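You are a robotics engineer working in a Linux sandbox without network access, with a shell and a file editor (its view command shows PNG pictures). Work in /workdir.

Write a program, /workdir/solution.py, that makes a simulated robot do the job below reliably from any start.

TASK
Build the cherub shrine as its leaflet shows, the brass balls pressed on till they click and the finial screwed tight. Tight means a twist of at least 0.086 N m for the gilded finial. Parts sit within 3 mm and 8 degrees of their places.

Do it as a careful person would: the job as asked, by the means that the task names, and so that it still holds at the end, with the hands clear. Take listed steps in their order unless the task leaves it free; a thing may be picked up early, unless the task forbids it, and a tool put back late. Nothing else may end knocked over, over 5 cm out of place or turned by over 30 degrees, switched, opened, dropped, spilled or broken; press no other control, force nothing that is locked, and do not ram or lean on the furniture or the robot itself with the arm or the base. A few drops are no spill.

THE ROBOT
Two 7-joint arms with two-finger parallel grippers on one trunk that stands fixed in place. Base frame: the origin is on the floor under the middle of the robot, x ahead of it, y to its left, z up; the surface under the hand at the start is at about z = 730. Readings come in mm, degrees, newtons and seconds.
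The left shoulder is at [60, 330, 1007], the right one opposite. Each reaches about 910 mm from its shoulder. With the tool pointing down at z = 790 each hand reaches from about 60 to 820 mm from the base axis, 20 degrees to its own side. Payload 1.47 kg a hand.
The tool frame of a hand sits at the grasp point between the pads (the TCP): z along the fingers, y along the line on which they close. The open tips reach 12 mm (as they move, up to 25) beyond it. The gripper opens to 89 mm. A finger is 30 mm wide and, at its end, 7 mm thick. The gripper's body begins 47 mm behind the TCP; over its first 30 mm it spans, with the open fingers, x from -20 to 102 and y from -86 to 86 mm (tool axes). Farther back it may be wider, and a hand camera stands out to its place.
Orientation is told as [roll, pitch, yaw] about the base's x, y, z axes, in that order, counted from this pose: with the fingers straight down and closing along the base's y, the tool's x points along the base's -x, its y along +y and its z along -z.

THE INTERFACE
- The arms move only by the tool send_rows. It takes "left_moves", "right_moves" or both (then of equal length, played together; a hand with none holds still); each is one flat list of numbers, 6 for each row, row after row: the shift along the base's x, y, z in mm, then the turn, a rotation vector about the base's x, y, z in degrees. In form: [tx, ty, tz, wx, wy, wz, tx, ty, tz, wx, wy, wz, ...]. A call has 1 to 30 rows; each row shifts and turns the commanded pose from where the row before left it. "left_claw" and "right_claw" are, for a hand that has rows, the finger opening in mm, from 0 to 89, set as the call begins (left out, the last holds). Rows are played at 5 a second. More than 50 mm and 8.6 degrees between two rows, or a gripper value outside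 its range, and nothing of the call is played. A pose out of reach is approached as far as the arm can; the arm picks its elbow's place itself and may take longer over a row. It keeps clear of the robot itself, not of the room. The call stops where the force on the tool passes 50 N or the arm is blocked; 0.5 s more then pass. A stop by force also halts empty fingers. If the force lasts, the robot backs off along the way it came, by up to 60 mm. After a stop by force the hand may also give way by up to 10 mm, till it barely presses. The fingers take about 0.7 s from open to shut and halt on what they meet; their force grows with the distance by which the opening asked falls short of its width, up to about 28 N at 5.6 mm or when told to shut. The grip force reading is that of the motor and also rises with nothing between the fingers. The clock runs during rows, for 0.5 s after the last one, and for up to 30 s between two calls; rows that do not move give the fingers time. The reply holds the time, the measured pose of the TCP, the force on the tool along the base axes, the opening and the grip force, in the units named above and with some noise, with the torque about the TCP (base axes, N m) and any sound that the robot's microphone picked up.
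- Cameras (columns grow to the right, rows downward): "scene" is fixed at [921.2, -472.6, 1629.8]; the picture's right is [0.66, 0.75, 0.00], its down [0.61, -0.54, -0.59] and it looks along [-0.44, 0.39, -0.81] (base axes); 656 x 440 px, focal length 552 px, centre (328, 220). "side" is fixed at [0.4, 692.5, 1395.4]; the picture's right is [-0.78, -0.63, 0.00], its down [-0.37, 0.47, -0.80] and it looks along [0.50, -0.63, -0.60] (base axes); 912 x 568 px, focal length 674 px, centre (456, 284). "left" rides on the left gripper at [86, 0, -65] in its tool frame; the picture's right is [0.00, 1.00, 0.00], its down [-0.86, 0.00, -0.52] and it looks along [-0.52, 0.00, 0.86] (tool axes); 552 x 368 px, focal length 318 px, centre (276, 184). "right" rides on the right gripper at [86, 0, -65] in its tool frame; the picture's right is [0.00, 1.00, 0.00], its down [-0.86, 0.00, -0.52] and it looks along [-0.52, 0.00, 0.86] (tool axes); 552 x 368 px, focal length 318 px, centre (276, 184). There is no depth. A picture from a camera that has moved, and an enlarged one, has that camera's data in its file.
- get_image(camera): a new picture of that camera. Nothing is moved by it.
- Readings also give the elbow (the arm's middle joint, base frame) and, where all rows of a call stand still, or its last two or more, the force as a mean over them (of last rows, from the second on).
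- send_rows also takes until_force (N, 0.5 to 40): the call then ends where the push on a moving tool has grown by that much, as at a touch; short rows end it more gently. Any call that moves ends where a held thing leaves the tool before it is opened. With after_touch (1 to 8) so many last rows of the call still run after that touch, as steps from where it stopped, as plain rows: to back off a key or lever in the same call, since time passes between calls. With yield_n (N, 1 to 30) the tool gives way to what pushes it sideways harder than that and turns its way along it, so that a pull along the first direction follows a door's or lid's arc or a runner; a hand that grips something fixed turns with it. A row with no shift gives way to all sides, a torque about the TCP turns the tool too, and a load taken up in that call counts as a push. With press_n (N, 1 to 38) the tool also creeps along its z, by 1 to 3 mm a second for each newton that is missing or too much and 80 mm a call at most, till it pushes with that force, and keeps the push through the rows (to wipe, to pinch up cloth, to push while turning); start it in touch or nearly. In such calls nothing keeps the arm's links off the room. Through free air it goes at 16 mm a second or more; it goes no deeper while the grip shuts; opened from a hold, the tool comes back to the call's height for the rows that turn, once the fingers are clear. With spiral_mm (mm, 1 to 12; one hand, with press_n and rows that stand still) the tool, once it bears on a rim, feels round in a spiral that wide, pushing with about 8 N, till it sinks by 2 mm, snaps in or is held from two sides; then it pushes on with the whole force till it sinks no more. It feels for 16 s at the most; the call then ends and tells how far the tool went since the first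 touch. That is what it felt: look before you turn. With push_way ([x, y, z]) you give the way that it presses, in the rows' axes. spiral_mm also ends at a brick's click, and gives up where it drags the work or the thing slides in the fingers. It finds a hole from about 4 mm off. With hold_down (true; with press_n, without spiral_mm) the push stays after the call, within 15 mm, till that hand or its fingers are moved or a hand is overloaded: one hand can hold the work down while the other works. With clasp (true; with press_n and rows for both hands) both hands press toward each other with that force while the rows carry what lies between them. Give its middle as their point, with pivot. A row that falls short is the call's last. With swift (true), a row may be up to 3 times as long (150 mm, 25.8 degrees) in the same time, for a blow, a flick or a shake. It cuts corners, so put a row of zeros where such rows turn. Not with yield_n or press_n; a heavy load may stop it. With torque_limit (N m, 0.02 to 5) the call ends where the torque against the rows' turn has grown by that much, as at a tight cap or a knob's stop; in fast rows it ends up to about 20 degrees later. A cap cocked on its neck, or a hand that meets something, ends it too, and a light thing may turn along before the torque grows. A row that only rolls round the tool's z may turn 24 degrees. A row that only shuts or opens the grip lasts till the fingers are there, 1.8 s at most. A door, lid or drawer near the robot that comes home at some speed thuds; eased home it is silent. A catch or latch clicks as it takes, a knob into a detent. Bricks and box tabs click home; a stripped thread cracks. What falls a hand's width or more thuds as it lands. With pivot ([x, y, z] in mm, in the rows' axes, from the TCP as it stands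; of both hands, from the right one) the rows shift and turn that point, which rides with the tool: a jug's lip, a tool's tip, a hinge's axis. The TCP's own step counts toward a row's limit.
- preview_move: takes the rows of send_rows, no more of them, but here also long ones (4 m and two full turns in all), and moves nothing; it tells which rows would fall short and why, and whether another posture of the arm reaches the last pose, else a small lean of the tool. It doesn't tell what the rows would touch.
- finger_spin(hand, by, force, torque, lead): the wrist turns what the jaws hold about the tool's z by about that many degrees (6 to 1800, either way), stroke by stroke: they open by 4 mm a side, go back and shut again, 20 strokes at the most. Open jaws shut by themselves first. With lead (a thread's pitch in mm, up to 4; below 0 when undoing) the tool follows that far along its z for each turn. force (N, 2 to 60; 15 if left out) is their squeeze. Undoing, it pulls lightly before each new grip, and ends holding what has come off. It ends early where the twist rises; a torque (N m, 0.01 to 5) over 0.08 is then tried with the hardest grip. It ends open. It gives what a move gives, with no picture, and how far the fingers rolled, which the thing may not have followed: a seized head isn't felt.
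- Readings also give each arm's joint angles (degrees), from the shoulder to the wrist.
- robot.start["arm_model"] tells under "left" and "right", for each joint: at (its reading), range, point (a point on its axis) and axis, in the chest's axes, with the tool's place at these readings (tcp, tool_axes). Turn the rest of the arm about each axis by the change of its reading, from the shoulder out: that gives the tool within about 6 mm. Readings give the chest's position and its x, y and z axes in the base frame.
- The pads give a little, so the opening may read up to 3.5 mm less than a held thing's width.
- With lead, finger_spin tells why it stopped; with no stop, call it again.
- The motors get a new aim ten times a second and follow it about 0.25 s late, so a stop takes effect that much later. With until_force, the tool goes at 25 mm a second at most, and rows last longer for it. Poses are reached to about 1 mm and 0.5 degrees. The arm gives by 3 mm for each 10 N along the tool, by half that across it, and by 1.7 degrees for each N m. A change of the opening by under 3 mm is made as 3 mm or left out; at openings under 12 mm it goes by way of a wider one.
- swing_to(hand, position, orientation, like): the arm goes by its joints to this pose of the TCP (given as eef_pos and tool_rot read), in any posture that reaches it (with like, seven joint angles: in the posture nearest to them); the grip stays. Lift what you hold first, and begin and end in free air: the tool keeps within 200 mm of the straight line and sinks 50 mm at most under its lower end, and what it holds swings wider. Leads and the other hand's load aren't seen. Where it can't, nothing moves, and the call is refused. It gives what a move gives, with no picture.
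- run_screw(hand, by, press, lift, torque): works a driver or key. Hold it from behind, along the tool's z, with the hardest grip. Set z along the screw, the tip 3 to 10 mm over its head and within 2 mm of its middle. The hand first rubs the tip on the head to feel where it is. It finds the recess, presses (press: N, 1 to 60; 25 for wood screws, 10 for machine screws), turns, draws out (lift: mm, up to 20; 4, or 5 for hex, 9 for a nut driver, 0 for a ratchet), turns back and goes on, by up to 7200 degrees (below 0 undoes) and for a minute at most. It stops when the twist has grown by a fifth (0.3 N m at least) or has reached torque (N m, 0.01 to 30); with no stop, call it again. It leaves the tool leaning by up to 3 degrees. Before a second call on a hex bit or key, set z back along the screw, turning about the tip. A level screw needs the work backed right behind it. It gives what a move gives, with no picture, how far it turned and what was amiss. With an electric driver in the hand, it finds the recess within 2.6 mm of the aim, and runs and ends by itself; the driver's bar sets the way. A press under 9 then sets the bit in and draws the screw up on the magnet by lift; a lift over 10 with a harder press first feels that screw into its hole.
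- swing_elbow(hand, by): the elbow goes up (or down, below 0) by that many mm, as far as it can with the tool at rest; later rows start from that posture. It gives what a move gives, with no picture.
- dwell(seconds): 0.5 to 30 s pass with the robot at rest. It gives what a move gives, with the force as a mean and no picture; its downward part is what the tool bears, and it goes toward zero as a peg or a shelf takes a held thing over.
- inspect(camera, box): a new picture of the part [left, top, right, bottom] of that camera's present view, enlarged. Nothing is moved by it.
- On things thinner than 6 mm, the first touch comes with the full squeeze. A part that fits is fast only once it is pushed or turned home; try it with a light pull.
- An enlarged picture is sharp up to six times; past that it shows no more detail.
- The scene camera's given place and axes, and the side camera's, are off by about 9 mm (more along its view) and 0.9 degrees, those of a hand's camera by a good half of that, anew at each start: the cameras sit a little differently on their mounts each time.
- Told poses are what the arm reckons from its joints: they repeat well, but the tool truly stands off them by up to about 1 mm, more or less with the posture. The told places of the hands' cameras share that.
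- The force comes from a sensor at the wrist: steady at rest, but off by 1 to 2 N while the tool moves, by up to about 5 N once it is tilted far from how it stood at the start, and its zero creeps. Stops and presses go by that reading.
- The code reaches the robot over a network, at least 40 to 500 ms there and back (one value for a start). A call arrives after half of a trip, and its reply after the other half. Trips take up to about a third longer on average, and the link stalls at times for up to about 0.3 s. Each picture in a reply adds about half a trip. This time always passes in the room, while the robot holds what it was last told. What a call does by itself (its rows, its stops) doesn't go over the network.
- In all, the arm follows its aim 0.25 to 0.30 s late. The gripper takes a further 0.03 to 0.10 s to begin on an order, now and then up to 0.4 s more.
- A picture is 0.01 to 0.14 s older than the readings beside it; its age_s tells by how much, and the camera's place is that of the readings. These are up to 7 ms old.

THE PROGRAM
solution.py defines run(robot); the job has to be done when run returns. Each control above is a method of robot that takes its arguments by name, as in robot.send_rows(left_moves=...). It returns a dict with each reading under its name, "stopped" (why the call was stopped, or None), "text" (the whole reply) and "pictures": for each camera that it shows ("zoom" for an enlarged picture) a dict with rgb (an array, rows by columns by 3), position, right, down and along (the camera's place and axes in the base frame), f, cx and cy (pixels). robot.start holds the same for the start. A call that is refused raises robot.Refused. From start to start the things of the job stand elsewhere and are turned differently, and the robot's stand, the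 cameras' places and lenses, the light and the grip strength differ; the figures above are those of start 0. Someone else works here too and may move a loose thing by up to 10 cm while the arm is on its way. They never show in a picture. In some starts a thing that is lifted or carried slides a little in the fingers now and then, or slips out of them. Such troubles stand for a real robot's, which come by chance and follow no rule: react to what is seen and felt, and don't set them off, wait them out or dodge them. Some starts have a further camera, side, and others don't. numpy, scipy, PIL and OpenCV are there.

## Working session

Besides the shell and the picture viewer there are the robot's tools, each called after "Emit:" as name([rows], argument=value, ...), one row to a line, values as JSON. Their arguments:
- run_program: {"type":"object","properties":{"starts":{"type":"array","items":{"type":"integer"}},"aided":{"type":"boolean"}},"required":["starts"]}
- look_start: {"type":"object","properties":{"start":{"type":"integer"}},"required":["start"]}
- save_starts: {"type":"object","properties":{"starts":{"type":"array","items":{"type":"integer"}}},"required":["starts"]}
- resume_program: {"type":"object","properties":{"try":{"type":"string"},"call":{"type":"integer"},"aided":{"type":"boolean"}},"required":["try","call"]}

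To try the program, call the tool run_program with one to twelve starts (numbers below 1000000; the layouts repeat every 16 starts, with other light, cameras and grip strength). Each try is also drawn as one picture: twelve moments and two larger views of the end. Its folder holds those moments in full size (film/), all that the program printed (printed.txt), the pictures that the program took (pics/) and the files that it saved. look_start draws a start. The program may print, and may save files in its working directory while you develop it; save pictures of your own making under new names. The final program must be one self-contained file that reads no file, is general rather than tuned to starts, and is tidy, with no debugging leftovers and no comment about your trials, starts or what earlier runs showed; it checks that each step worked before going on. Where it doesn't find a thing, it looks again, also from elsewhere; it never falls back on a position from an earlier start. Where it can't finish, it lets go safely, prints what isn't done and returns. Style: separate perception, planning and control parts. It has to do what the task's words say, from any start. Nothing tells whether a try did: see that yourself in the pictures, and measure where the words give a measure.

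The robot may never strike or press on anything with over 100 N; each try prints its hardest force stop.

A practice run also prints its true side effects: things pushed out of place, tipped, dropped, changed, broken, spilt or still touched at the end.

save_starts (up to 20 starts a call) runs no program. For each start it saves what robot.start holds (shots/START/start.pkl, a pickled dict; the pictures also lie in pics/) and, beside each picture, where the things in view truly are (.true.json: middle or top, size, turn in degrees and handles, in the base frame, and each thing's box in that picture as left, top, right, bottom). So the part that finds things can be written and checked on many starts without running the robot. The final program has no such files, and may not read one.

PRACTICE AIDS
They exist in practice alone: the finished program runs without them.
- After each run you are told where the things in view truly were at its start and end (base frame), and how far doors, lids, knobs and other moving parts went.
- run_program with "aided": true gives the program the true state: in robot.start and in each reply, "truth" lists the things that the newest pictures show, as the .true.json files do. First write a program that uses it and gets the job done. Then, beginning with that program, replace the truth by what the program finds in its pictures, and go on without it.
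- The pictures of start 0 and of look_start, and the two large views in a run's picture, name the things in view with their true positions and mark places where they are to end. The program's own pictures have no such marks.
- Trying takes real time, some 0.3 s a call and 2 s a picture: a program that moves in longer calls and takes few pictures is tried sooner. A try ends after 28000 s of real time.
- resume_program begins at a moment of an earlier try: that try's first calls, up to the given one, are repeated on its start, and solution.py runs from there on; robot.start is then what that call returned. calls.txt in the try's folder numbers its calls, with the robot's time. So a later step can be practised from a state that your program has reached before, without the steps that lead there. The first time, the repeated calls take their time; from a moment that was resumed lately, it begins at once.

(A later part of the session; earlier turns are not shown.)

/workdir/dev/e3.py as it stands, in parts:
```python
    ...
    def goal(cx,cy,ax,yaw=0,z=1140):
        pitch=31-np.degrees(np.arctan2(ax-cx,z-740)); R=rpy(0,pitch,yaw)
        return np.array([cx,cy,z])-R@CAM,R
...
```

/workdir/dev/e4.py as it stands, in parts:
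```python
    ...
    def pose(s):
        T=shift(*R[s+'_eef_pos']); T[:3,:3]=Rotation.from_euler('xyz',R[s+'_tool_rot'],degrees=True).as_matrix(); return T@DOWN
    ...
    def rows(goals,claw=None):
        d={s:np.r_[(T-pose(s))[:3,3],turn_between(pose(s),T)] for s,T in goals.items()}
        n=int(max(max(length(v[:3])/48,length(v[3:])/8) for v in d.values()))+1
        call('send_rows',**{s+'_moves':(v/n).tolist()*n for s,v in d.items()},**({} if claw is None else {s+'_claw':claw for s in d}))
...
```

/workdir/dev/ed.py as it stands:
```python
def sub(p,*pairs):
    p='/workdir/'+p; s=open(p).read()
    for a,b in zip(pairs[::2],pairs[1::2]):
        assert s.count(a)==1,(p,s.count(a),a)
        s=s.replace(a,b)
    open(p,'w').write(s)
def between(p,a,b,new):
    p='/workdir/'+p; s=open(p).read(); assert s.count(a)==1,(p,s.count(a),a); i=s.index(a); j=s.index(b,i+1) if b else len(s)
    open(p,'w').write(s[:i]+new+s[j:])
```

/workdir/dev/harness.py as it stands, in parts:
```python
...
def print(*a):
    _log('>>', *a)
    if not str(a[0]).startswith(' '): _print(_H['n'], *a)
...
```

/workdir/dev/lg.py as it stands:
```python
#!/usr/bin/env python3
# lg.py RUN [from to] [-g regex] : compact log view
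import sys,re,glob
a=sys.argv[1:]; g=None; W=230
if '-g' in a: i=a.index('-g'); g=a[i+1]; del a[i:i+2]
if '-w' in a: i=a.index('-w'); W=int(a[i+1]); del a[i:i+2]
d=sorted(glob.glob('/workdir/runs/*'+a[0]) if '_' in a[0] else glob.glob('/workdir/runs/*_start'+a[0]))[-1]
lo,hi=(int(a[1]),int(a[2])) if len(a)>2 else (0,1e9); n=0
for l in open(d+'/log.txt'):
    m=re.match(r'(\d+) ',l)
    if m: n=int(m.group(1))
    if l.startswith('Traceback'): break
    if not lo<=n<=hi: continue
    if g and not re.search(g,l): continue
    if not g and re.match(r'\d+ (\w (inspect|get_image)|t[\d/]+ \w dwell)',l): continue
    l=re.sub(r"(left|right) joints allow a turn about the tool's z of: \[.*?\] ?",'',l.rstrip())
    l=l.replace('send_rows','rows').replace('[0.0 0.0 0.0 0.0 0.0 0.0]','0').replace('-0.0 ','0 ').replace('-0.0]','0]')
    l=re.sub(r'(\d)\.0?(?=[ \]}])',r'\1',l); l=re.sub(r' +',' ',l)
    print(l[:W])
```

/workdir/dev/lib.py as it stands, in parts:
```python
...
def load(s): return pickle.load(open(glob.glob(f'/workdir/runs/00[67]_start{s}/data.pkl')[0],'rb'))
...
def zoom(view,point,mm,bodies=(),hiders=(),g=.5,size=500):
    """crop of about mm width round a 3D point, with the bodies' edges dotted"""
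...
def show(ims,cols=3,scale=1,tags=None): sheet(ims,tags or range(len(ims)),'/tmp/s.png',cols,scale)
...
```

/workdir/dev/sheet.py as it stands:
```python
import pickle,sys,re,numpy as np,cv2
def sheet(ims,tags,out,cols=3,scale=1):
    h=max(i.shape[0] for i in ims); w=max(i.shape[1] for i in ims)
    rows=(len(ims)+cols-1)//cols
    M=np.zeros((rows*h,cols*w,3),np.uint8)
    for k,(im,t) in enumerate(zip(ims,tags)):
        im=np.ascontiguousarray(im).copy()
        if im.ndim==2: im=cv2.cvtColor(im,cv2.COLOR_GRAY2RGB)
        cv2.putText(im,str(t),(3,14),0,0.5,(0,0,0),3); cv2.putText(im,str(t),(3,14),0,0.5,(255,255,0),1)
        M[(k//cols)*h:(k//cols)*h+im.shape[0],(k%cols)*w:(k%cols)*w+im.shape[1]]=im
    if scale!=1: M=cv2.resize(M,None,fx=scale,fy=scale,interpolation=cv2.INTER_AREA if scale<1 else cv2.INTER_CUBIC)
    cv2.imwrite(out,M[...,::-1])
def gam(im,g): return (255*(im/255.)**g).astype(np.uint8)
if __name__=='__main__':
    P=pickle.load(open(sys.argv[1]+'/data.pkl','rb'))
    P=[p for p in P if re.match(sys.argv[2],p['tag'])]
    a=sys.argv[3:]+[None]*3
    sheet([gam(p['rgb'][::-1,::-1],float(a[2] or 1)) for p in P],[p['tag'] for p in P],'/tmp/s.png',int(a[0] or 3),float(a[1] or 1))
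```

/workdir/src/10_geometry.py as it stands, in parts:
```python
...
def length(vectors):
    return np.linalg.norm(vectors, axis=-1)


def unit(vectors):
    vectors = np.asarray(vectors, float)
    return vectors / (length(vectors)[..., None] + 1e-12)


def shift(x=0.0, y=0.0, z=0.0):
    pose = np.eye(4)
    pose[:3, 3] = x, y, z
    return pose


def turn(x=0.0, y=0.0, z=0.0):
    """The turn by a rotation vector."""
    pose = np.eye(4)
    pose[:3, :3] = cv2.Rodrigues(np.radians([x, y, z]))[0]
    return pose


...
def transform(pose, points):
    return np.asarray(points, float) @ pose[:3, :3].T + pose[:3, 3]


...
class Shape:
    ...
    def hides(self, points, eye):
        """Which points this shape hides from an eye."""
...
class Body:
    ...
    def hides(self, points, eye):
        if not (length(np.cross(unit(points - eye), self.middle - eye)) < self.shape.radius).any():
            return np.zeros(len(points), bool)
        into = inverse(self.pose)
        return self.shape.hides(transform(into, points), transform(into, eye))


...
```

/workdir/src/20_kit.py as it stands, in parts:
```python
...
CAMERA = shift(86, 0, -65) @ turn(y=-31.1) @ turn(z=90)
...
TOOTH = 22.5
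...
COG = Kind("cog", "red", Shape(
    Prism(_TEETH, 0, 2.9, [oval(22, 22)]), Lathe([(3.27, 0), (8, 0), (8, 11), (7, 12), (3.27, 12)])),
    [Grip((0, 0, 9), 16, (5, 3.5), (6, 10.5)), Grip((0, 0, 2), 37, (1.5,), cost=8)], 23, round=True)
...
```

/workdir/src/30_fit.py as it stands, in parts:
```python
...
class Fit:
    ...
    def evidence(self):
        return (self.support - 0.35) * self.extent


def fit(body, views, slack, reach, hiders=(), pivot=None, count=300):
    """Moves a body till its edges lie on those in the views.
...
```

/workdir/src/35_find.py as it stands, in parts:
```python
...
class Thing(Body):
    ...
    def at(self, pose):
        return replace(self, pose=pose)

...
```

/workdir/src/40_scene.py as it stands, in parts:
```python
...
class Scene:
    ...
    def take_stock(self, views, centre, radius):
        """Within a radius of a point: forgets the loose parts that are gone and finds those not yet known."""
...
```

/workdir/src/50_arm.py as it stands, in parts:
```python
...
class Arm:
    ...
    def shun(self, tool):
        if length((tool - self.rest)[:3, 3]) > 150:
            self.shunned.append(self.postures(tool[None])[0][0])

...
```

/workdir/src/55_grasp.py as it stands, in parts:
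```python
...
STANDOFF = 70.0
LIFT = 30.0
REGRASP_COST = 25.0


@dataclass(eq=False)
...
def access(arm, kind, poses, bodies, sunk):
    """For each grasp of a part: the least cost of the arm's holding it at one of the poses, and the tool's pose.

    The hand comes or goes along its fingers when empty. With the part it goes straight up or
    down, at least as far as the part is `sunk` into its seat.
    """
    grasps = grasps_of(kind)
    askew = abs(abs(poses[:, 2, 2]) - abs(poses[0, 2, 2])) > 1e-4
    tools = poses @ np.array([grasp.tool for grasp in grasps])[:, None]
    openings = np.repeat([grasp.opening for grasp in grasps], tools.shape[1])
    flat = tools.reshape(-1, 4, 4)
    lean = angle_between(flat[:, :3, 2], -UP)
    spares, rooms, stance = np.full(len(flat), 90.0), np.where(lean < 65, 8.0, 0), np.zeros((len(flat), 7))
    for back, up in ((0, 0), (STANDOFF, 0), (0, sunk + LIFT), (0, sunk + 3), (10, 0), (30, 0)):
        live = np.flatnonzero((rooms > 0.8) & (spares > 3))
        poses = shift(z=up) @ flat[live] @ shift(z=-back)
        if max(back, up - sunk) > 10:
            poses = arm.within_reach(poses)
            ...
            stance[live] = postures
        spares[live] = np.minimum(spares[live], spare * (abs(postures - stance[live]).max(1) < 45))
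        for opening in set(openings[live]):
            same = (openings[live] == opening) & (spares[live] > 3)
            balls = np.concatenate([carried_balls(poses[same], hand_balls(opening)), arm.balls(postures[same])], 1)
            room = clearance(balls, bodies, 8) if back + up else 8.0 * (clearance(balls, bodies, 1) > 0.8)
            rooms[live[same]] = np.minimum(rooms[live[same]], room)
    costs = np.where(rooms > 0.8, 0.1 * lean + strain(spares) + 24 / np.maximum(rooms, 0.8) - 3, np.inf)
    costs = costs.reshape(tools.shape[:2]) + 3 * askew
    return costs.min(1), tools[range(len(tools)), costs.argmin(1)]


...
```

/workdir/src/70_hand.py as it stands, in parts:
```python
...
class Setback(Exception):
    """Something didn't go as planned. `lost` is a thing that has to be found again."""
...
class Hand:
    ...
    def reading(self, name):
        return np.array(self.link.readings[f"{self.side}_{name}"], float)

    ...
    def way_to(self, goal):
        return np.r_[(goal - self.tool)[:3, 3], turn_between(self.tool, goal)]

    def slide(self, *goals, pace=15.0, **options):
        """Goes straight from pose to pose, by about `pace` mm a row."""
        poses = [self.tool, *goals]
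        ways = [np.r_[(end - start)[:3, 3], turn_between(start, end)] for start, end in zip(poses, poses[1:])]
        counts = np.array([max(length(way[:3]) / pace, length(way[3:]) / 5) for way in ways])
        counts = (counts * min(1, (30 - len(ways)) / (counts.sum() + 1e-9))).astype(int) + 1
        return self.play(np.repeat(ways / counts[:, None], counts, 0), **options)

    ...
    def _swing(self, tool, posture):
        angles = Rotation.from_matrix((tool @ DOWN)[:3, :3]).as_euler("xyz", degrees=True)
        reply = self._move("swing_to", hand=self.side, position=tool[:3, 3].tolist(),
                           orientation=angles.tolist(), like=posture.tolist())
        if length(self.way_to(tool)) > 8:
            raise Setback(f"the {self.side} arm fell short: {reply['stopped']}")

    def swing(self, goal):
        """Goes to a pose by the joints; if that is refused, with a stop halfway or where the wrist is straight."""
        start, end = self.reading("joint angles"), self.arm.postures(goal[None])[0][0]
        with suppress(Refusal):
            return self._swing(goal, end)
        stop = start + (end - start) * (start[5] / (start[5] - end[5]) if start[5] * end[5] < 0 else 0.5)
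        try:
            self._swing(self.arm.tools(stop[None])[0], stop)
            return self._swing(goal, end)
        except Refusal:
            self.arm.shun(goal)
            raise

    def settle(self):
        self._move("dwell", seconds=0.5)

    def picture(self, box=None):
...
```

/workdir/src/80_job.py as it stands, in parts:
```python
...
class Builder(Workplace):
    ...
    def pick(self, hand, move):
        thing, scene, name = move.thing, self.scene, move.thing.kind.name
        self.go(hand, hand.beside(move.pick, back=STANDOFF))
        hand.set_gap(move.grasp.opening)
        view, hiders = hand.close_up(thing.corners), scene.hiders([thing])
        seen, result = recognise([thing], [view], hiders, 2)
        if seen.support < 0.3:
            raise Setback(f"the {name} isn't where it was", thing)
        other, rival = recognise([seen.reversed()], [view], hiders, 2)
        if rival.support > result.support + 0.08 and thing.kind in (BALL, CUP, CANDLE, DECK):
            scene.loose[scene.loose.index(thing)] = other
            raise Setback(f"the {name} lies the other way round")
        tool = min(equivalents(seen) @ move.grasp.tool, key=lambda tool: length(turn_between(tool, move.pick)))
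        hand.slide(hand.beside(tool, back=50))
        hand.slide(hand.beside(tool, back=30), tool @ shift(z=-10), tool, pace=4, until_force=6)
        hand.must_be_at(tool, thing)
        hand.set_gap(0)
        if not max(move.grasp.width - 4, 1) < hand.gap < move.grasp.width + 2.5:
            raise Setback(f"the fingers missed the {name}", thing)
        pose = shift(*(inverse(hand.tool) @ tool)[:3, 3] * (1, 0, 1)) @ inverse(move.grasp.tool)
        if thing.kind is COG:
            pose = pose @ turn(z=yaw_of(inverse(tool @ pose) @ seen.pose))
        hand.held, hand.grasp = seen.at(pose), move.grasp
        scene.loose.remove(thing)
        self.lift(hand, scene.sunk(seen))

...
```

```bash
cd /workdir/dev; cat > cand.py <<'E'
from lib import *
OUT=[]
def recognise(guesses, views, hiders, reach):
    def fitted(thing, reach, views):
        swivel = np.degrees(reach / thing.shape.radius)
        lean = 0 if abs(thing.pose[2, 2]) > 0.999 else swivel / 2
        result = fit(thing, views, [reach, reach, 0.3, lean, lean, swivel], reach, hiders, count=160)
        return replace(thing, pose=result.pose, support=result.support), result
    guesses = [*guesses, *[guess.at(guess.pose @ turn(z=TOOTH / 2)) for guess in guesses if guess.kind is COG]]
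    rough = sorted((fitted(guess, reach, views[:3]) for guess in guesses), key=lambda pair: -pair[1].evidence)
    if len(rough)>1: OUT.append((TAG,[(desc(t),t.kind.name,round(t.pose[2,2]),r.support,r.extent) for t,r in rough]))
    return max((fitted(thing, 0.7 * reach, views) for thing, _ in rough[:3]), key=lambda pair: pair[1].evidence)
F=[]
for d in sorted(glob.glob('/workdir/runs/02[37]_*')): F+=sorted(glob.glob(d+'/ck/*stock*'))[:6]
k=int(sys.argv[1])
for f in F[k::2]:
    TAG=f[14:-10]; sc,V,c,r=ld(f); sc.take_stock(V,c,r)
pickle.dump(OUT,open(f'/tmp/cand{k}.pkl','wb'))
E
(python3 cand.py 0 & python3 cand.py 1; wait); cat > /tmp/x.py <<'E'
import pickle
O=pickle.load(open('/tmp/cand0.pkl','rb'))+pickle.load(open('/tmp/cand1.pkl','rb')); print(len(O))
E=[lambda c:(c[3]-.35)*c[4],lambda c:(c[3]-.3)*c[4]**.5,lambda c:(c[3]-.2)*c[4]**.5,lambda c:c[3]*c[4]**.25]
key=lambda c:(c[1],abs(c[2]) if c[1]=='leg' else c[2])
for tag,C in O:
    w=[max(C,key=e) for e in E]
    if len({key(c) for c in w})>1 and max(c[3] for c in w)>.27:
        print(tag,' | '.join('=' if i and c is w[i-1] else f'{c[0]} e{c[4]:.0f}' for i,c in enumerate(w)))
E
python3 - < /tmp/x.py
```

```text
0
```

```bash
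cd /workdir/dev; sed -i 's/^F=\[\]/import lib; lib.recognise=recognise; F=[]/' cand.py; (python3 cand.py 0 & python3 cand.py 1; wait); cp /tmp/x.py /tmp/cmp.py; python3 - < /tmp/cmp.py
```

```text
433
023_start38/ck/0067 ball [613, 226, 752] up-0.1 s0.33 e172 | = | finial [617, 215, 755] up-0.0 s0.30 e357 | =
023_start38/ck/0067 ball [574, 133, 752] up0.1 s0.27 e236 | = | = | finial [575, 125, 751] up-0.7 s0.24 e480
027_start41/ck/0282 ball [528, -158, 751] up-1.0 s0.53 e460 | ball [528, -158, 751] up1.0 s0.84 e163 | = | =
027_start41/ck/0155 ball [362, 24, 752] up-0.1 s0.39 e138 | = | leg [368, 28, 753] up-0.0 s0.36 e297 | =
027_start41/ck/0364 ball [528, -158, 751] up-1.0 s0.53 e462 | ball [528, -158, 751] up1.0 s0.80 e162 | = | =
027_start44/ck/0067 cup [548, -314, 742] up1.0 s0.64 e473 | = | = | cup [548, -314, 742] up-1.0 s0.67 e381
```

```bash
cd /workdir/dev; python3 - <<'E'
from ed import *
sub('src/30_fit.py',"(self.support - 0.35) * self.extent","(self.support - 0.2) * np.sqrt(self.extent)")
E
python3 lg.py 027_start41 170 195 -w 150 | grep -v -E "FIT|CK"; python3 lg.py 027_start41 211 216 -w 150 | grep -v -E "FIT|CK";  grep -c REFUSED ../runs/027*/log.txt; cat ../src/50_arm.py ../src/58_route.py
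```

```text
170 t275/483 r rows {until_force: 6 moves: 13x[12.4 5.7 -47.6 0.2 -0.1 0.1]} -> [362.5 25.4 771.5] [0.4 -15.7 25.7] F[-0.1 -0.3 0.3] g31.9
171 t276/485 r rows {moves: 2x0 claw: 0} -> [362.4 25.2 771.4] [0.4 -15.6 25.7] F[0 -0.3 0.2] g20.9
172 t278/487 r rows {moves: 7x[0 0 44 0 0 0]} -> [362.4 25 816] [0.4 -15.6 25.7] F[-0.2 -0.1 -0.2] g20.9
173 swing_to {'position': [388.8, -68.5, 831.9], 'orientation': [32.2, -0.7, -37.8]} REFUSED it found no way there; nothing moved
174 t281/490 r swing_to -> [412.4 -24 828] [18.6 -19.9 -10.4] F[-0.4 0.1 0.1] g20.9
175 swing_to {'position': [388.8, -68.5, 831.9], 'orientation': [32.2, -0.7, -37.8]} REFUSED it found no way there; nothing moved
>> Step 4: swing_to was refused: it found no way there; nothing moved.
176 swing_to {'position': [407.3, -85.6, 817.4], 'orientation': [0.0, 54.7, -105]} REFUSED it found no way there; nothing moved
177 swing_to {'position': [429.3, -48.8, 803.1], 'orientation': [34.4, 12.7, -49.5]} REFUSED it found no way there; nothing moved
>> Step 4: swing_to was refused: it found no way there; nothing moved.
178 swing_to {'position': [409.7, -84.5, 814.8], 'orientation': [0.0, -15.0, 90]} REFUSED it found no way there; nothing moved
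179 t296/521 r swing_to -> [413.8 -24.8 827.8] [19.2 -19.2 -13.4] F[-0.2 -0.1 -0.2] g20.9
180 swing_to {'position': [409.7, -84.5, 814.8], 'orientation': [0.0, -15.0, 90]} REFUSED it found no way there; nothing moved
>> Step 4: swing_to was refused: it found no way there; nothing moved.
181 swing_to {'position': [311.6, 238.5, 817.4], 'orientation': [0.0, 54.7, -105]} REFUSED it found no way there; nothing moved
182 t304/535 r swing_to -> [413.6 -24 828.2] [19.3 -19.2 -13.5] F[-0.4 -0.1 0] g20.9
183 swing_to {'position': [311.6, 238.5, 817.4], 'orientation': [0.0, 54.7, -105]} REFUSED it found no way there; nothing moved
>> Step 4: swing_to was refused: it found no way there; nothing moved.
184 swing_to {'position': [368.8, 96.4, 844], 'orientation': [41.0, 15.1, -37.5]} REFUSED it found no way there; nothing moved
185 t311/549 r swing_to -> [414 -22.6 827.8] [19.3 -19.2 -13.4] F[-0.2 -0.2 0.5] g20.9
186 swing_to {'position': [368.8, 96.4, 844], 'orientation': [41.0, 15.1, -37.5]} REFUSED it found no way there; nothing moved
>> Step 4: swing_to was refused: it found no way there; nothing moved.
187 t320/564 r swing_to -> [386.5 -96.5 814.8] [10.8 -13 -53] F[-0.8 0 0] g20.9
188 t321/566 r swing_to -> [409.8 -68.7 814.7] [-0.2 -14.9 -89.9] F[0.2 -0.3 0.2] g20.9
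191 t324/571 r rows {moves: 3x[-0.2 -0.1 -38.1 -2.1 -0.1 0.1]} -> [409.9 -68.2 777.1] [0.2 -16.8 -90.1] F[-0.3 -0.1 0.5] g20.9
192 t327/575 r rows {until_force: 2.5 moves: 10x[0 0 -9 0 0 0]} -> [409.7 -68.2 771.5] [0.1 -16.8 -90.1] F[-0.3 -0.3 0.4] g20.9 T[0.04 -0.01 0] stoppe
193 t328/577 r rows {moves: 2x0 claw: 32} -> [409.7 -68.2 771.5] [0.1 -16.8 -90.1] F[-0.2 -0.3 0.1] g31.6
194 t330/579 r rows {moves: 6x[-0.1 20.2 67 0 0 0]} -> [409.2 -48.4 838.6] [0.1 -16.8 -90.1] F[-0.4 -0.1 0.2] g31.6
195 t332/581 r swing_to -> [410 -117 984.2] [0.1 31.1 -89.9] F[0 0.1 -0.3] g31.6
211 t364/616 l rows {moves: 7x[0 0 44 0 0 0]} -> [409.5 -67.5 815.1] [0 -15.5 -90.6] F[-0.8 -0.4 -0.5] g20.9
212 t368/620 l swing_to -> [376.5 58.2 889.8] [28.1 19.3 -164.9] F[-0.3 0 -1] g20.9
213 swing_to {'position': [407.3, -67.7, 817.4], 'orientation': [0.0, 54.7, 105]} REFUSED it found no way there; nothing moved
214 t370/623 l swing_to -> [442.1 -14.2 875.5] [14.1 43.3 153.4] F[-0.8 0.3 -0.4] g20.9
215 t371/626 l swing_to -> [407 -68.2 817.8] [0.2 54.7 105.3] F[-0.7 0.3 -0.3] g20.9
../runs/027_start32/log.txt:0
../runs/027_start33/log.txt:0
../runs/027_start36/log.txt:1
../runs/027_start37/log.txt:0
../runs/027_start40/log.txt:2
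../runs/027_start41/log.txt:11
../runs/027_start42/log.txt:0
../runs/027_start43/log.txt:0
../runs/027_start44/log.txt:0
../runs/027_start45/log.txt:0
../runs/027_start46/log.txt:0
../runs/027_start47/log.txt:0
# ---------------------------------------------------------------------------
# Planning: the arms' kinematics and the room that they need
# ---------------------------------------------------------------------------


def signed_angle(first, second, axis):
    return np.degrees(np.arctan2((np.cross(first, second) * axis).sum(-1), (first * second).sum(-1)))


def carried_balls(tools, balls):
    """Balls given in the tool's frame, as they stand at each of many tool poses."""
    placed = np.empty((len(tools), len(balls), 4))
    placed[..., :3] = balls[:, :3] @ tools[:, :3, :3].transpose(0, 2, 1) + tools[:, None, :3, 3]
    placed[..., 3] = balls[:, 3]
    return placed


def clearance(balls, bodies, enough):
    """For each set of balls, the least room to any of the bodies, up to `enough`."""
    room = np.full(len(balls), float(enough))
    if not len(balls):
        return room
    flat = balls.reshape(-1, 4)
    x, y, z, radius = np.ascontiguousarray(flat.T)
    radius = radius + enough
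    lows, highs = (x - radius, y - radius, z - radius), (x + radius, y + radius)
    for body in bodies:
        low, high = body.bounds
        near = np.flatnonzero((lows[2] < high[2]) & (lows[0] < high[0]) & (lows[1] < high[1])
                              & (highs[0] > low[0]) & (highs[1] > low[1]))
        if len(near):
            gaps = body.distance(flat[near, :3], radius[near]) - flat[near, 3]
            np.minimum.at(room, near // balls.shape[1], gaps)
    return room


class Arm:
    """One arm's kinematics. All methods work on many poses or postures at once.

    `shunned` are postures that the robot would not take or that led to trouble.
    """

    FOLDED = np.array([[0, 0, 0, 180, 0, 0, 0]])

    def __init__(self, side, start):
        model = start["arm_model"][side]
        chest, tool = np.eye(4), np.eye(4)
        chest[:3] = np.c_[np.transpose(start["chest axes"]), start["chest position"]]
        tool[:3] = np.c_[np.transpose(model["tool_axes"]), model["tcp"]]
        axes, points = unit(model["axis"]) @ chest[:3, :3].T, transform(chest, model["point"])
        self.side, self.limits, self.shunned = side, np.transpose(model["range"]), []
        self._given, self._tool = np.array(model["at"]), chest @ tool
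        self._twists = np.zeros((7, 4, 4))
        self._twists[:, :3, :3] = np.cross(np.eye(3), axes[:, None])
        self._twists[:, :3, 3] = np.cross(points, axes)

        folded = np.concatenate(self._links(self.FOLDED))
        axes = np.einsum("jab,jb->ja", folded[:, :3, :3], axes)
        self.shoulder, elbow, wrist = (transform(folded[joint], points[joint]) for joint in (1, 3, 5))
        tool = folded[6] @ self._tool
        self._signs = np.sign(axes[range(7), (2, 1, 2, 1, 2, 1, 2)]) * (1, 1, 1, -1, -1, 1, -1)
        self._upper, self._lower, self._last = np.diff([self.shoulder, elbow, wrist, tool[:3, 3]], axis=0) @ (1, 0, 1j)
        self._roll = signed_angle(np.array([0, 1, 0]), tool[:3, 1], -UP)
        covers = {1: [(self.shoulder + (0, 0, z), 85) for z in (100, 200)],
                  3: [(elbow, 95), (elbow + (70, 0, -50), 65), (wrist + (0, 0, 200), 65), (wrist + (0, 0, 120), 70)],
                  4: [(wrist + (0, 40 * side, z), 52) for side in SIDES for z in (0, 60)],
                  5: [(wrist + (self._last.real, 0, z), 55) for z in (0, -35)]}
        self._covers = {joint: np.array([(*transform(inverse(folded[joint]), centre), radius)
                                         for centre, radius in balls]) for joint, balls in covers.items()}

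        self.outward = np.sign(self.shoulder[1])
        self.rest = shift(285, 425 * self.outward, 1130) @ turn(z=180) @ DOWN
        self.column = Body(Shape(rod(80, -400, -105)), shift(*self.shoulder))
        hand = carried_balls(self.rest[None], np.array([(0, 0, -10, 65), (30, 0, -110, 100)]))[0]
        balls = np.r_[self.balls(self.postures(self.rest[None])[0])[0], hand, [(*self.shoulder, 130)]]
        half_circle = oval(2, 2)[np.r_[-6:7]]
        self.parked = Body(Shape(*[Lathe(ball[3] * half_circle, shift(*ball[:3]), sides=8) for ball in balls]), np.eye(4))

    def _links(self, postures):
        angles = np.radians(postures - self._given).T[..., None, None]
        turns = (np.eye(4) + np.sin(angle) * twist + (1 - np.cos(angle)) * (twist @ twist)
                 for angle, twist in zip(angles, self._twists))
        return list(itertools.accumulate(turns, np.matmul))

    def tools(self, postures):
        return self._links(postures)[6] @ self._tool

    def balls(self, postures):
        links = self._links(postures)
        return np.concatenate([carried_balls(links[joint], balls) for joint, balls in self._covers.items()], 1)

    def _reach(self, tools, rolls):
        """The arm, its elbow straight up, when the wrist's hinge lies at given angles round the tool.

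        Gives how far the hinge is from square to the forearm, and the arm's directions.
        """
        (x, y, along), cos, sin = tools[:, :3, :3].transpose(2, 0, 1), np.cos(rolls)[..., None], np.sin(rolls)[..., None]
        hinge = cos * y + sin * x
        wrist = tools[:, :3, 3] - self.shoulder + self._last.imag * along + self._last.real * (cos * x - sin * y)
        aim = np.hypot(wrist[..., 0], wrist[..., 1]) + 1j * wrist[..., 2]
        outward = wrist * (1, 1, 0) / aim.real[..., None]
        upper, lower = abs(self._upper), abs(self._lower)
        bend = np.arccos(np.clip((abs(aim) ** 2 + upper ** 2 - lower ** 2) / (2 * upper * abs(aim)), -1, 1))
        elbow = upper * np.exp(1j * (np.angle(aim) + bend))
        rise = np.angle((aim - elbow) / self._lower)
        forearm = np.sin(rise)[..., None] * outward - np.cos(rise)[..., None] * UP
        return (forearm * hinge).sum(-1), (outward, bend, elbow, rise, forearm, hinge)

    def postures(self, tools):
        """The postures that reach the poses, and how many degrees each keeps from the joints'
        limits, from full stretch and from a locked wrist."""
        step, along = np.pi / 6, tools[:, :3, 2]
        skews, (outward, *_, hinge) = self._reach(tools, step * np.arange(13)[:, None])
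        level = np.cross(outward, hinge)[:-1, :, 2] + 2
        crossings = np.diff(np.sign(skews), axis=0)
        rolls = step * (np.argmax([level * (crossings > 0), level * (crossings < 0)], axis=1) + 0.5)
        for span in (step / 2, step / 10, step / 50):
            before, after = self._reach(tools, np.array([rolls - span, rolls + span]))[0]
            slope = (after - before) / (2 * span) + 1e-9
            rolls -= np.clip((before + after) / (2 * slope), -2 * span, 2 * span)
        skews, (outward, bend, elbow, rise, forearm, hinge) = self._reach(tools, rolls)
        lean = np.angle(elbow / self._upper, deg=True)
        angles = np.stack([np.angle(outward @ (1, 1j, 0), deg=True), -lean, 0 * lean, np.degrees(rise) - lean,
                           signed_angle(np.cross(UP, outward), hinge, forearm), signed_angle(forearm, along, hinge),
                           np.degrees(rolls) - self._roll], -1)
        postures = (self.FOLDED + angles * self._signs + 180) % 360 - 180
        spare = np.min([(postures - self.limits[0]).min(-1), (self.limits[1] - postures).min(-1),
                        2 * np.degrees(bend), 2 * np.degrees(abs(slope)) - 5, 100 - 2e4 * abs(skews)], axis=0)
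        for shunned in self.shunned:
            spare[length((postures - shunned) * (1, 1, 1, 0.7, 0.3, 0.3, 0.1)) < 6] = 0
        best = (np.minimum(spare, 15) - 0.05 * abs(postures[..., 4])).argmax(0), range(len(tools))
        return postures[best], spare[best]

    def shun(self, tool):
        if length((tool - self.rest)[:3, 3]) > 150:
            self.shunned.append(self.postures(tool[None])[0][0])

    def within_reach(self, tools):
        """The poses, drawn toward the shoulder by up to 40 mm where the arm would be overstretched."""
        root = tools[:, :3, 3] + self._last.imag * tools[:, :3, 2] - self.shoulder
        across = unit(np.cross(tools[:, :3, 2], np.cross(root, tools[:, :3, 2])))
        excess = length(root - self._last.real * across) - abs(self._upper) - abs(self._lower) + 5
        drawn = tools.copy()
        drawn[:, :3, 3] -= np.clip(1.1 * excess, 0, 40)[:, None] * unit(root * (1, 1, 0))
        return drawn
# ---------------------------------------------------------------------------
# Planning: ways through free air, and places to look from
# ---------------------------------------------------------------------------

MARGIN = 25.0


def load_balls(gap, held):
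    """Balls that cover the hand and the part in it, in the tool's frame."""
    if held is None:
        return hand_balls(round(gap))
    axes = [np.linspace(low, high, int((high - low) / 30) + 2) for low, high in zip(held.shape.low, held.shape.high)]
    points = transform(held.pose, np.stack(np.meshgrid(*axes), -1).reshape(-1, 3))
    return np.r_[hand_balls(round(gap)), np.c_[points, np.ones(len(points))]]


def room_at(arm, postures, load, bodies):
    balls = np.concatenate([carried_balls(arm.tools(postures), load), arm.balls(postures)], 1)
    return clearance(balls, bodies, MARGIN)


def swing_is_clear(arm, start, end, load, bodies, margin):
    """Whether the joints can go straight from one posture to another; near its ends the way may be tight."""
    postures = np.linspace(start, end, int(abs(end - start) @ (5, 5, 3, 4, 2, 2, 1) / 6) + 3)
    places, room = arm.tools(postures)[:, :3, 3], room_at(arm, postures, load, bodies)
    needed = np.min([room[index] + 0.2 * length(places - places[index]) for index in (0, -1)], axis=0)
    bulge = length(places - np.linspace(places[0], places[-1], len(places))).max()
    sag = places[[0, -1], 2].min() - places[:, 2].min()
    return bulge < 170 and sag < 35 and (room > 0.85 * np.minimum(needed, margin) - 1).all()


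def route(arm, start, goal, load, bodies, margin=MARGIN):
    """The poses through which an arm can swing from a posture to a goal, or None."""
    here = arm.tools(start[None])[0]
    halfway = arm.tools((start + arm.postures(goal[None])[0]) / 2)[0]
    poses = [here, goal]
    for pose, up, inward in itertools.product((here, goal, halfway), (0, 40, 90, 160, 250), (-90, 0, 70, 160)):
        poses.append(shift(*up * UP + inward * unit((arm.shoulder - pose[:3, 3]) * (1, 1, 0))) @ pose)
    poses += [shift(*transform(turn(z=bearing), (80, 0, 30))) @ pose
              for pose in (here, goal) for bearing in range(0, 360, 45)]
    poses += [pose @ shift(z=-back) for pose in (here, goal) for back in (60, 130)]
    poses = np.array(poses + [arm.rest])
    postures, spare = arm.postures(poses)
    postures[0] = start
    usable = (spare > 3) & (room_at(arm, postures, load, bodies) >= margin) | (np.arange(len(poses)) < 2)
    poses, postures = poses[usable], postures[usable]
    places = poses[:, :3, 3]
    times = 1.3 + abs(postures[:, None] - postures).max(-1) / 55 + length(places[:, None] - places) / 200
    checked = set()
    while True:
        totals, next_of = csgraph.dijkstra(times, indices=1, return_predecessors=True)
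        if np.isinf(totals[0]):
            return route(arm, start, goal, load, bodies, 0.45 * margin) if margin > 10 else None
        stops = [0]
        while stops[-1] != 1:
            stops.append(next_of[stops[-1]])
        for leg in zip(stops, stops[1:]):
            if leg not in checked and not swing_is_clear(arm, *postures[list(leg)], load, bodies, margin):
                times[leg] = times[leg[::-1]] = np.inf
                break
            checked.add(leg)
        else:
            return poses[stops[1:]]


def viewpoint(arm, start, point, distance, load, bodies, earlier=()):
    """The cost and the tool's pose of the best look down at a point, from elsewhere than the earlier eyes."""
    slants = [(0, 0)] + list(itertools.product((15, 30, 45), range(0, 360, 45)))
    cameras = np.array([shift(*point) @ turn(z=bearing) @ turn(y=slant) @ turn(z=roll - bearing) @ DOWN @ shift(z=-distance)
                        for slant, bearing in slants for roll in range(0, 360, 30)])
    tools, eyes = cameras @ inverse(CAMERA), cameras[:, :3, 3]
    postures, spare = arm.postures(tools)
    costs = strain(spare) + 0.2 * angle_between(eyes - point, UP) + abs(postures - start).max(1) / 55
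    for eye in earlier:
        costs += 0.6 * np.maximum(30 - angle_between(eyes - point, eye - point), 0)
    sights = np.linspace(point + 40 * unit(eyes - point), eyes, 12, axis=1)
    costs += 15 - clearance(np.dstack([sights, np.zeros(sights.shape[:2])]), bodies, 15)
    costs[room_at(arm, postures, load, bodies) < MARGIN] = np.inf
    return costs.min(), tools[costs.argmin()]


def vantages(arm, above, load, bodies):
    """Poses beside the one above a seat, in free air, the nearest first."""
    ahead = turn(z=yaw_of(above))
    offsets = sorted(itertools.product(range(-135, 136, 45), range(-135, 136, 45), (0, 40, 100)), key=length)
    tools = np.array([shift(*transform(ahead, offset)) @ above for offset in offsets])
    postures, spare = arm.postures(tools)
    usable = (spare > 3) & (abs(postures - postures[0]).max(1) < 60) & (room_at(arm, postures, load, bodies) > 15)
    usable[0] = True
    return tools[usable]
```

```bash
cd /workdir/dev; cat sw.py; for r in 027_start41 027_start40 027_start36; do python3 sw.py $r | grep -B1 -A1 -i REF | cut -c1-170; done
```

```text
from lib import *
import re
st=load(17)['start']; arms={x[0]:Arm(x,st) for x in('left','right')}
R=[]
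def T(p,o): return shift(*p)@turn(z=o[2])@turn(y=o[1])@turn(x=o[0])@DOWN
num=lambda s:[float(x) for x in re.findall(r'-?\d+\.?\d*',s)]
for f in sorted(glob.glob('/workdir/runs/*/log.txt')):
    if f.split('/')[3]<'018': continue
    cur={};side='l'
    for l in open(f):
        m=re.match(r'(\d+) t\S+ ([lr]) (\w+) .*-> (\[.*?\]) (\[.*?\]).* g([\d.]+)',l)
        if m:
            side=m[2]; t=T(num(m[4]),num(m[5]))
            if m[3]=='swing_to' and side in cur: R.append((f.split('/')[3],int(m[1]),side,cur[side],t,1))
            cur[side]=t
        elif 'swing_to' in l and 'REFUSED' in l:
            n=num(l); R.append((f.split('/')[3],int(n[0]),side,cur[side],T(n[1:4],n[4:7]),0))
Q=[]
for r in R:
    a=arms[r[2]]; q,s=a.postures(np.array(r[3:5])); Q.append(q)
Q=np.array(Q); ok=np.array([r[5] for r in R],bool)
print(len(R),(~ok).sum(),arms['r'].limits)
for r,q in zip(R,Q):
    if not r[5] or q[0,5]*q[1,5]<0: print(r[0],r[1],r[2],'ok ' if r[5] else 'REF',q[0].round(),q[1].round(),r[3][:3,3].round(),r[4][:3,3].round())Traceback (most recent call last):
  File "/workdir/dev/sw.py", line 17, in <module>
    n=num(l); R.append((f.split('/')[3],int(n[0]),side,cur[side],T(n[1:4],n[4:7]),0))
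                                                       ~~~^^^^^^
KeyError: 'l'
Traceback (most recent call last):
  File "/workdir/dev/sw.py", line 17, in <module>
    n=num(l); R.append((f.split('/')[3],int(n[0]),side,cur[side],T(n[1:4],n[4:7]),0))
                                                       ~~~^^^^^^
KeyError: 'l'
Traceback (most recent call last):
  File "/workdir/dev/sw.py", line 17, in <module>
    n=num(l); R.append((f.split('/')[3],int(n[0]),side,cur[side],T(n[1:4],n[4:7]),0))
                                                       ~~~^^^^^^
KeyError: 'l'
```

```bash
cd /workdir/dev; sed -i "s/if f.split('\/')\[3\]<'018': continue/if f.split('\/')[3][:3] not in sys.argv[1:]: continue/" sw.py; python3 sw.py 027 | sed 's/\.//g; s/  */ /g; s/027_start//'
```

```text
1493 14 [[-175 -116 -175 -3 -175 -95 -175]
 [ 175 118 175 181 175 178 175]]
36 141 l ok [ 12 13 0 128 4 53 9] [ -3 -7 0 164 -45 -2 15] [451 238 803] [434 293 816]
36 150 l ok [-19 25 0 140 -89 -53 17] [ 21 12 0 124 -0 44 -54] [479 218 854] [513 159 843]
36 478 l REF [ 5 36 0 98 -30 33 68] [ 20 8 0 141 -132 20 -32] [709 307 815] [508 174 817]
37 260 r ok [ 25 -17 0 149 -2 18 -58] [ 48 50 0 105 -18 -34 9] [ 480 -137 958] [488 246 813]
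37 267 r ok [ 48 46 0 119 -15 -46 4] [ 13 -33 0 147 -6 35 -10] [457 193 803] [ 470 -243 1036]
37 472 l ok [ 34 5 0 111 9 40 4] [ 71 37 0 126 53 -42 -17] [ 541 -17 1030] [ 406 -143 815]
37 480 l ok [ 65 33 0 133 42 -46 -11] [ 53 31 0 96 -0 53 -22] [ 432 -112 838] [ 413 -147 839]
40 532 r ok [ 67 26 0 123 -0 0 -62] [ 64 47 0 116 -14 -44 5] [294 232 822] [305 296 813]
40 539 r ok [ 62 44 0 128 -14 -55 2] [ 66 26 0 115 -5 8 71] [291 236 800] [320 257 854]
40 595 r REF [ 1 -18 0 167 15 32 79] [ 62 12 0 155 -16 -45 4] [ 335 -309 801] [246 148 904]
40 597 r REF [ 26 -6 0 162 2 0 49] [ 62 12 0 155 -16 -45 4] [ 422 -159 827] [246 148 904]
40 598 r ok [ 26 -6 0 162 2 0 49] [ 45 11 0 154 -4 -26 26] [ 422 -159 827] [398 29 840]
40 607 r ok [ 63 33 0 132 -15 -44 5] [ 65 37 0 90 14 43 131] [287 240 847] [310 282 841]
41 173 r REF [ 50 8 0 141 -20 18 -138] [ 19 3 0 154 -73 -17 -46] [362 25 816] [389 -68 832]
41 175 r REF [ 34 5 0 148 -46 0 -93] [ 19 3 0 154 -73 -17 -46] [412 -24 828] [389 -68 832]
41 176 r REF [ 34 5 0 148 -46 0 -93] [ 1 30 0 147 -76 -54 4] [412 -24 828] [407 -86 817]
41 177 r REF [ 34 5 0 148 -46 0 -93] [ 18 17 0 148 -59 -27 -46] [412 -24 828] [429 -49 803]
41 178 r REF [ 34 5 0 148 -46 0 -93] [ 32 4 0 143 28 28 98] [412 -24 828] [410 -84 815]
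41 180 r REF [ 34 5 0 147 -47 1 -89] [ 32 4 0 143 28 28 98] [414 -25 828] [410 -84 815]
41 181 r REF [ 34 5 0 147 -47 1 -89] [ 59 37 0 128 -20 -40 6] [414 -25 828] [312 238 817]
41 183 r REF [ 34 5 0 147 -47 1 -88] [ 59 37 0 128 -20 -40 6] [414 -24 828] [312 238 817]
41 184 r REF [ 34 5 0 147 -47 1 -88] [ 39 18 0 142 -49 -27 -45] [414 -24 828] [369 96 844]
41 186 r REF [ 34 6 0 147 -47 1 -88] [ 39 18 0 142 -49 -27 -45] [414 -23 828] [369 96 844]
41 212 l ok [ 47 18 0 124 23 28 116] [ 44 -16 0 163 17 -1 37] [410 -68 815] [376 58 890]
41 213 l REF [ 44 -16 0 163 17 -1 37] [ 28 33 0 138 -52 -49 9] [376 58 890] [407 -68 817]
41 222 l ok [ 21 30 0 146 -57 -52 5] [ 38 -15 0 162 -7 6 -30] [393 -14 817] [379 70 880]
42 342 r ok [ 52 28 0 118 -33 2 -46] [ 47 45 0 115 -37 -42 13] [414 187 827] [404 229 813]
42 350 r ok [ 42 34 0 128 -41 -44 14] [ 58 47 0 70 0 63 133] [390 173 845] [408 238 838]
42 1325 r ok [ 57 30 0 86 23 21 -19] [ 18 2 0 153 -32 -24 -17] [ 471 307 1022] [501 -90 909]
42 1330 r ok [ 15 -14 0 155 -48 -4 5] [ 46 -32 0 131 -11 51 21] [ 484 -144 941] [ 374 -38 1130]
44 85 r ok [60 25 0 85 -3 63 93] [ 66 3 0 154 -8 -33 -22] [377 211 972] [246 157 939]
44 88 r ok [ 66 3 0 153 -7 -32 -22] [ 62 37 0 86 0 57 122] [246 158 939] [356 219 841]
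45 143 r ok [ 68 34 0 113 8 1 -64] [ 62 42 0 129 2 -53 -0] [317 273 811] [360 213 816]
45 150 r ok [ 63 40 0 140 3 -62 0] [ 62 17 0 130 5 2 65] [328 160 805] [335 183 856]
47 442 l ok [58 38 0 79 -2 56 91] [ 39 34 0 109 -92 -34 14] [ 422 -231 885] [ 380 -181 860]
47 445 l ok [ 39 34 0 109 -92 -34 14] [ 12 -37 0 145 -44 38 -5] [ 380 -181 860] [ 489 305 1103]
```

```bash
cd /workdir/dev; cat > /tmp/x.py <<'E'
from ed import *
between('src/70_hand.py','    def swing(self, goal):','    def settle(self):','''    def swing(self, goal):
        """Goes to a pose by the joints; if that is refused, feels its way along the same path by rows."""
        start, end = self.reading("joint angles"), self.arm.postures(goal[None])[0][0]
        with suppress(Refusal):
            self._swing(goal, end)
            return
        postures = np.linspace(start, end, int(abs(end - start).max() / 12) + 2)[1:]
        for posture, tool in zip(postures, [*self.arm.tools(postures)[:-1], goal]):
            self.slide(tool, pace=5, until_force=8)
            if length(self.way_to(tool)) > 8:
                self.arm.shun(goal)
                raise Setback(f"the {self.side} arm finds no way")
            with suppress(Refusal):
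                self._swing(tool, posture)  # Brings the elbow back to where it was planned.

''')
sub('src/55_grasp.py',
"""    tools = poses @ np.array([grasp.tool for grasp in grasps])[:, None]
""","""    middle = transform(poses[0], kind.shape.middle)
    tools = poses @ np.array([grasp.tool for grasp in grasps])[:, None]
""",
"""    costs = costs.reshape(tools.shape[:2]) + 3 * askew
""","""    live = np.flatnonzero(np.isfinite(costs))
    eyes = (flat[live] @ shift(z=-STANDOFF) @ CAMERA)[:, :3, 3]
    sights = middle + 0.6 * kind.shape.radius * unit(eyes - middle)
    costs[live] += BLIND_COST * np.any([body.hides(sights, eyes) for body in bodies], axis=0)
    costs = costs.reshape(tools.shape[:2]) + 3 * askew
""","REGRASP_COST = 25.0\n","REGRASP_COST = 25.0\nBLIND_COST = 12.0\n")
sub('src/80_job.py',"        if seen.support < 0.3:\n","        if seen.support < 0.3 and result.extent > thing.shape.radius:\n")
E
python3 - < /tmp/x.py; python3 lg.py 027_start42 280 600 -g 'STOCK|>>|MOVE|REFUSED|stopped.*(left the|limit)|heard' -w 230
```

```text
MOVE right ball [407, 239, 751] up1 s0.63 -> [469 -68 814] cost 0 w 19 lean 0 0.0
>> Step 9: the ball isn't where it was.
STOCK 0.4s {} ball [402, 243, 752] up1 s0.40
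MOVE right ball [402, 243, 752] up1 s0.40 -> [469 -68 814] cost 0 w 19 lean 0 0.0
>> Step 9: the ball isn't where it was.
STOCK 0.4s {} ball [402, 244, 752] up0 s0.38
MOVE right ball [402, 244, 752] up0 s0.38 -> [407 239 751] cost 38.6 w 19 lean 10 59.0
323 t495/836 r rows {moves: 7x[0 0 44 0 0 0]} -> [391.4 241 813.3] [-0.1 -15.2 12] F[0 -0.3 -0.4] g0 T[0.04 -0.03 0.01] stopped in row 7 (right hand): the held thing left the tool
>> Step 9: the ball slipped out of the fingers.
STOCK 0.4s {} ball [382, 231, 751] up0.1 s0.54
MOVE right ball [382, 231, 751] up0.1 s0.54 -> [407 239 751] cost 38 w 19 lean 3 59.0
MOVE right ball [407, 239, 751] up1 s0.54 -> [469 -68 814] cost 0 w 19 lean 0 0.0
>> peck ball IN [-0.38 -0.11 -3.16 -0.01 -0.08 -0.1 ]
371 t570/931 r rows {press_n: 27 push_way: [0 0 -1] yield_n: 1.5 moves: 8x0} -> [469.4 -67 848.5] [-0.3 2.6 150] F[-2.7 -3.1 26.4] g0 T[-0.05 0.04 0] heard: snap
MOVE left timer case [580, 486, 755] up0 s0.60 -> [426 246 816] cost 44.1 w 6 lean 53 38.0
MOVE left timer case [426, 246, 816] up1 s0.60 -> [507 3 871] cost 0 w 50 lean 0 0.0
399 t622/995 l swing_to -> [512.5 169.1 938.3] [0.3 -0.2 142.5] F[-1.3 -1.9 -0.9] g0 T[0.17 -0.13 -0.01] stopped (left hand): the held thing left the tool
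>> Step 10: the timer case slipped out of the fingers.
STOCK 8.1s {} plinth [479, 3, 778] up1 s0.81; finial [625, 68, 755] up0.1 s0.48; cog [590, 158, 748] up1 s0.44; timer case [461, 207, 816] up1 s0.64
MOVE left timer case [461, 207, 816] up1 s0.64 -> [507 3 871] cost 0 w 50 lean 0 0.0
416 t653/1032 l rows {moves: 7x[0 0 44 0 0 0]} -> [461.8 208.1 903.4] [-0.3 0.3 167.3] F[-0.1 1 -0.2] g23.7 T[-0.15 -0.01 0] stopped in row 7 (left hand): the held thing left the tool
>> Step 10: the timer case slipped out of the fingers.
STOCK 12.1s {'timer case': -1, 'cog': -1}
STOCK 3.2s {'timer case': -1, 'cog': -1}
STOCK 6.5s {'timer case': -1, 'cog': -1}
STOCK 4.9s {'timer case': -1, 'cog': -1} plinth [479, 3, 778] up1 s0.81
STOCK 3.0s {'timer case': -1, 'cog': -1}
STOCK 3.6s {'timer case': -1, 'cog': -1}
STOCK 5.0s {'timer case': -1, 'cog': -1}
STOCK 3.6s {'timer case': -1, 'cog': -1}
STOCK 19.4s {'finial': 3, 'cup': 1, 'timer case': -1, 'cog': -1} plinth [479, 3, 778] up1 s0.81; cherub panel [617, -301, 808] up1 s0.68; medallion [539, -291, 764] up1 s0.70; wing [539, -173, 775] up1 s0.63; wing [609, -172, 775]
>> Step 10: the left arm fell short: None.
STOCK 16.3s {'finial': 1} plinth [479, 3, 778] up1 s0.81; cherub panel [617, -301, 808] up1 s0.68; medallion [539, -291, 764] up1 s0.70; wing [539, -173, 775] up1 s0.63; wing [609, -172, 775] up1 s0.69; candle [376, -98, 769] up1 
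MOVE left timer case [480, 4, 788] up0 s0.41 -> [534 270 767] cost 114.3 w 6 lean 5 8.0
586 t873/1347 l swing_to -> [524.5 -47 974.8] [1.6 8.1 173.6] F[-0.8 1.9 1.6] g5.5 T[-0.06 0.11 -0.02] stops so far: 1, the hardest at 81 N stopped (left hand): the force on the tool passed its limit at 81 N (the readings are from
>> Step 10: the left arm fell short: stopped (left hand): the force on the tool passed its limit at 81 N (the readings are from after the stop); the commanded pose is now the measured one.
MOVE left timer case [480, 4, 788] up0 s0.41 -> [534 270 767] cost 114.3 w 6 lean 5 8.0
587 t877/1367 l swing_to -> [567.8 -4.9 917.5] [2.1 -1 -179.8] F[2.2 5.6 -12.1] g5.5 T[-0.61 0.1 -0.04] stops so far: 2, the hardest at 81 N stopped (left hand): the force on the tool passed its limit at 72 N (the readings are fro
>> Step 10: the left arm fell short: stopped (left hand): the force on the tool passed its limit at 72 N (the readings are from after the stop); the commanded pose is now the measured one.
MOVE left timer case [480, 4, 788] up0 s0.41 -> [534 270 767] cost 114.3 w 6 lean 5 8.0
>> Step 10: the timer case isn't where it was.
STOCK 11.4s {'finial': 4, 'candle': -1, 'timer case': -1} plinth [479, 3, 778] up1 s0.81; finial [625, 68, 755] up0.1 s0.48; finial [548, 64, 755] up0 s0.28; finial [550, -51, 772] up-0.3 s0.38; finial [546, 61, 772] up-0.3 s0.46
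```

```bash
cd /workdir/dev; python3 lg.py 027_start42 392 426 -w 170 | grep -v -E "CK|is_gone"; cat > /tmp/x.py <<'E'
from lib import *
ims=[]
for n in ('0408','0425'):
    sc,V,c,r=ld(sorted(f for f in glob.glob('/workdir/runs/027_start42/ck/*stock*') if os.path.basename(f)>=n)[0])
    ims+=[zoom(v,(480,200,780),350,size=400) for v in V]
show(ims,3)
E
python3 - < /tmp/x.py
```

```text
393 t611/979 l rows {moves: 2x0 claw: 61} -> [426.4 245.7 928.2] [0.1 -0.1 -180] F[-0.4 0.5 -0.2] g61.0
 FIT 0394_121_pick_case sup 0.66 ext 660 moved [-0.65 0.27 0.28 -0 0 -0.04]
 FIT 0394_122_pick_case sup 0.28 ext 657 moved [-0.24 -1.43 -0.13 -0 -0 0.54]
395 t612/980 l rows {moves: 2x[-0.8 0.3 -19.6 0.1 -0.1 0]} -> [425.5 246.2 908.4] [0.1 -0.1 -180] F[-0.3 0.4 -0.1] g61.0
396 t616/983 l rows {until_force: 6 moves: 14x[0.1 -0.2 -49.8 0.1 -0.1 0]} -> [425.8 246.3 858.5] [-0.3 0.2 -179.9] F[-0.1 0.3 0] g61.0
397 t618/988 l rows {moves: 2x0 claw: 0} -> [425.5 246.1 858.7] [-0.3 0.2 -179.9] F[-0.1 0.7 -0.1] g49.6
398 t620/992 l rows {moves: 7x[0 0 44 0 0 0]} -> [425.4 246.1 903.4] [-0.4 0.2 -179.9] F[-0.6 0.6 -1.4] g49.6
399 t622/995 l swing_to -> [512.5 169.1 938.3] [0.3 -0.2 142.5] F[-1.3 -1.9 -0.9] g0 T[0.17 -0.13 -0.01] stopped (left hand): the held thing left the tool
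>> Step 10: the timer case slipped out of the fingers.
400 t623/996 l swing_to -> [477 189.2 1130.1] [0.1 31.3 149.9] F[-0.2 0.6 -0.1] g0.0
403 t626/999 l swing_to -> [471.8 340.3 1084.5] [34.3 26.7 -162.9] F[-0.1 1 -0.3] g0.0
406 t630/1002 l swing_to -> [388.3 85.1 1098.5] [-20.9 8.1 82.4] F[-0.4 0.8 -0.3] g0.0
MOVE left timer case [461, 207, 816] up1 s0.64 -> [507 3 871] cost 0 w 50 lean 0 0.0
409 t641/1018 l swing_to -> [460.6 207.9 928.6] [0.1 0 167.4] F[-0.8 0.6 -0.3] g0.0
411 t644/1020 l rows {moves: 2x0 claw: 61} -> [460.9 207.2 928.8] [0.1 -0.1 167.3] F[-0.4 0.7 -0.2] g61.0
 FIT 0412_125_pick_case sup 0.63 ext 696 moved [ 0.69 0.67 -0.11 -0 0 -0.04]
 FIT 0412_126_pick_case sup 0.28 ext 673 moved [-0.61 -1.18 -0.27 -0 -0 0.6 ]
413 t646/1021 l rows {moves: 2x[0.4 0.9 -19.9 0.1 -0.1 0.1]} -> [460.8 207.9 909.3] [0.1 -0.1 167.3] F[-0.4 0.4 -0.1] g61.0
414 t649/1023 l rows {until_force: 6 moves: 15x[0.5 0.2 -50.4 0.1 -0.1 0.1]} -> [461.5 208.2 858.4] [-0.3 0.2 167.3] F[0 0.6 -0.1] g61.0
415 t651/1028 l rows {moves: 2x0 claw: 0} -> [461.4 208.3 859.1] [-0.3 0.2 167.3] F[-0.2 0.6 -0.2] g49.6
416 t653/1032 l rows {moves: 7x[0 0 44 0 0 0]} -> [461.8 208.1 903.4] [-0.3 0.3 167.3] F[-0.1 1 -0.2] g23.7 T[-0.15 -0.01 0] stopped in row 7 (left hand): the held thing 
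>> Step 10: the timer case slipped out of the fingers.
417 t655/1034 l swing_to -> [422.1 208.1 1130.2] [0 31.1 -179.9] F[-0.2 0.6 -1.2] g5.5
420 t658/1037 l swing_to -> [441.5 349.7 1101.8] [14.7 4.4 -115.1] F[-0.3 0.6 -1.2] g5.5
423 t661/1041 l swing_to -> [319.3 120 1089.5] [-30.9 19.8 106.5] F[0 0.9 -1.3] g5.5
426 t678/1067 l swing_to -> [578.2 430.6 1038.6] [0.1 31.1 -150] F[-0.1 0.4 -1.4] g5.5
```

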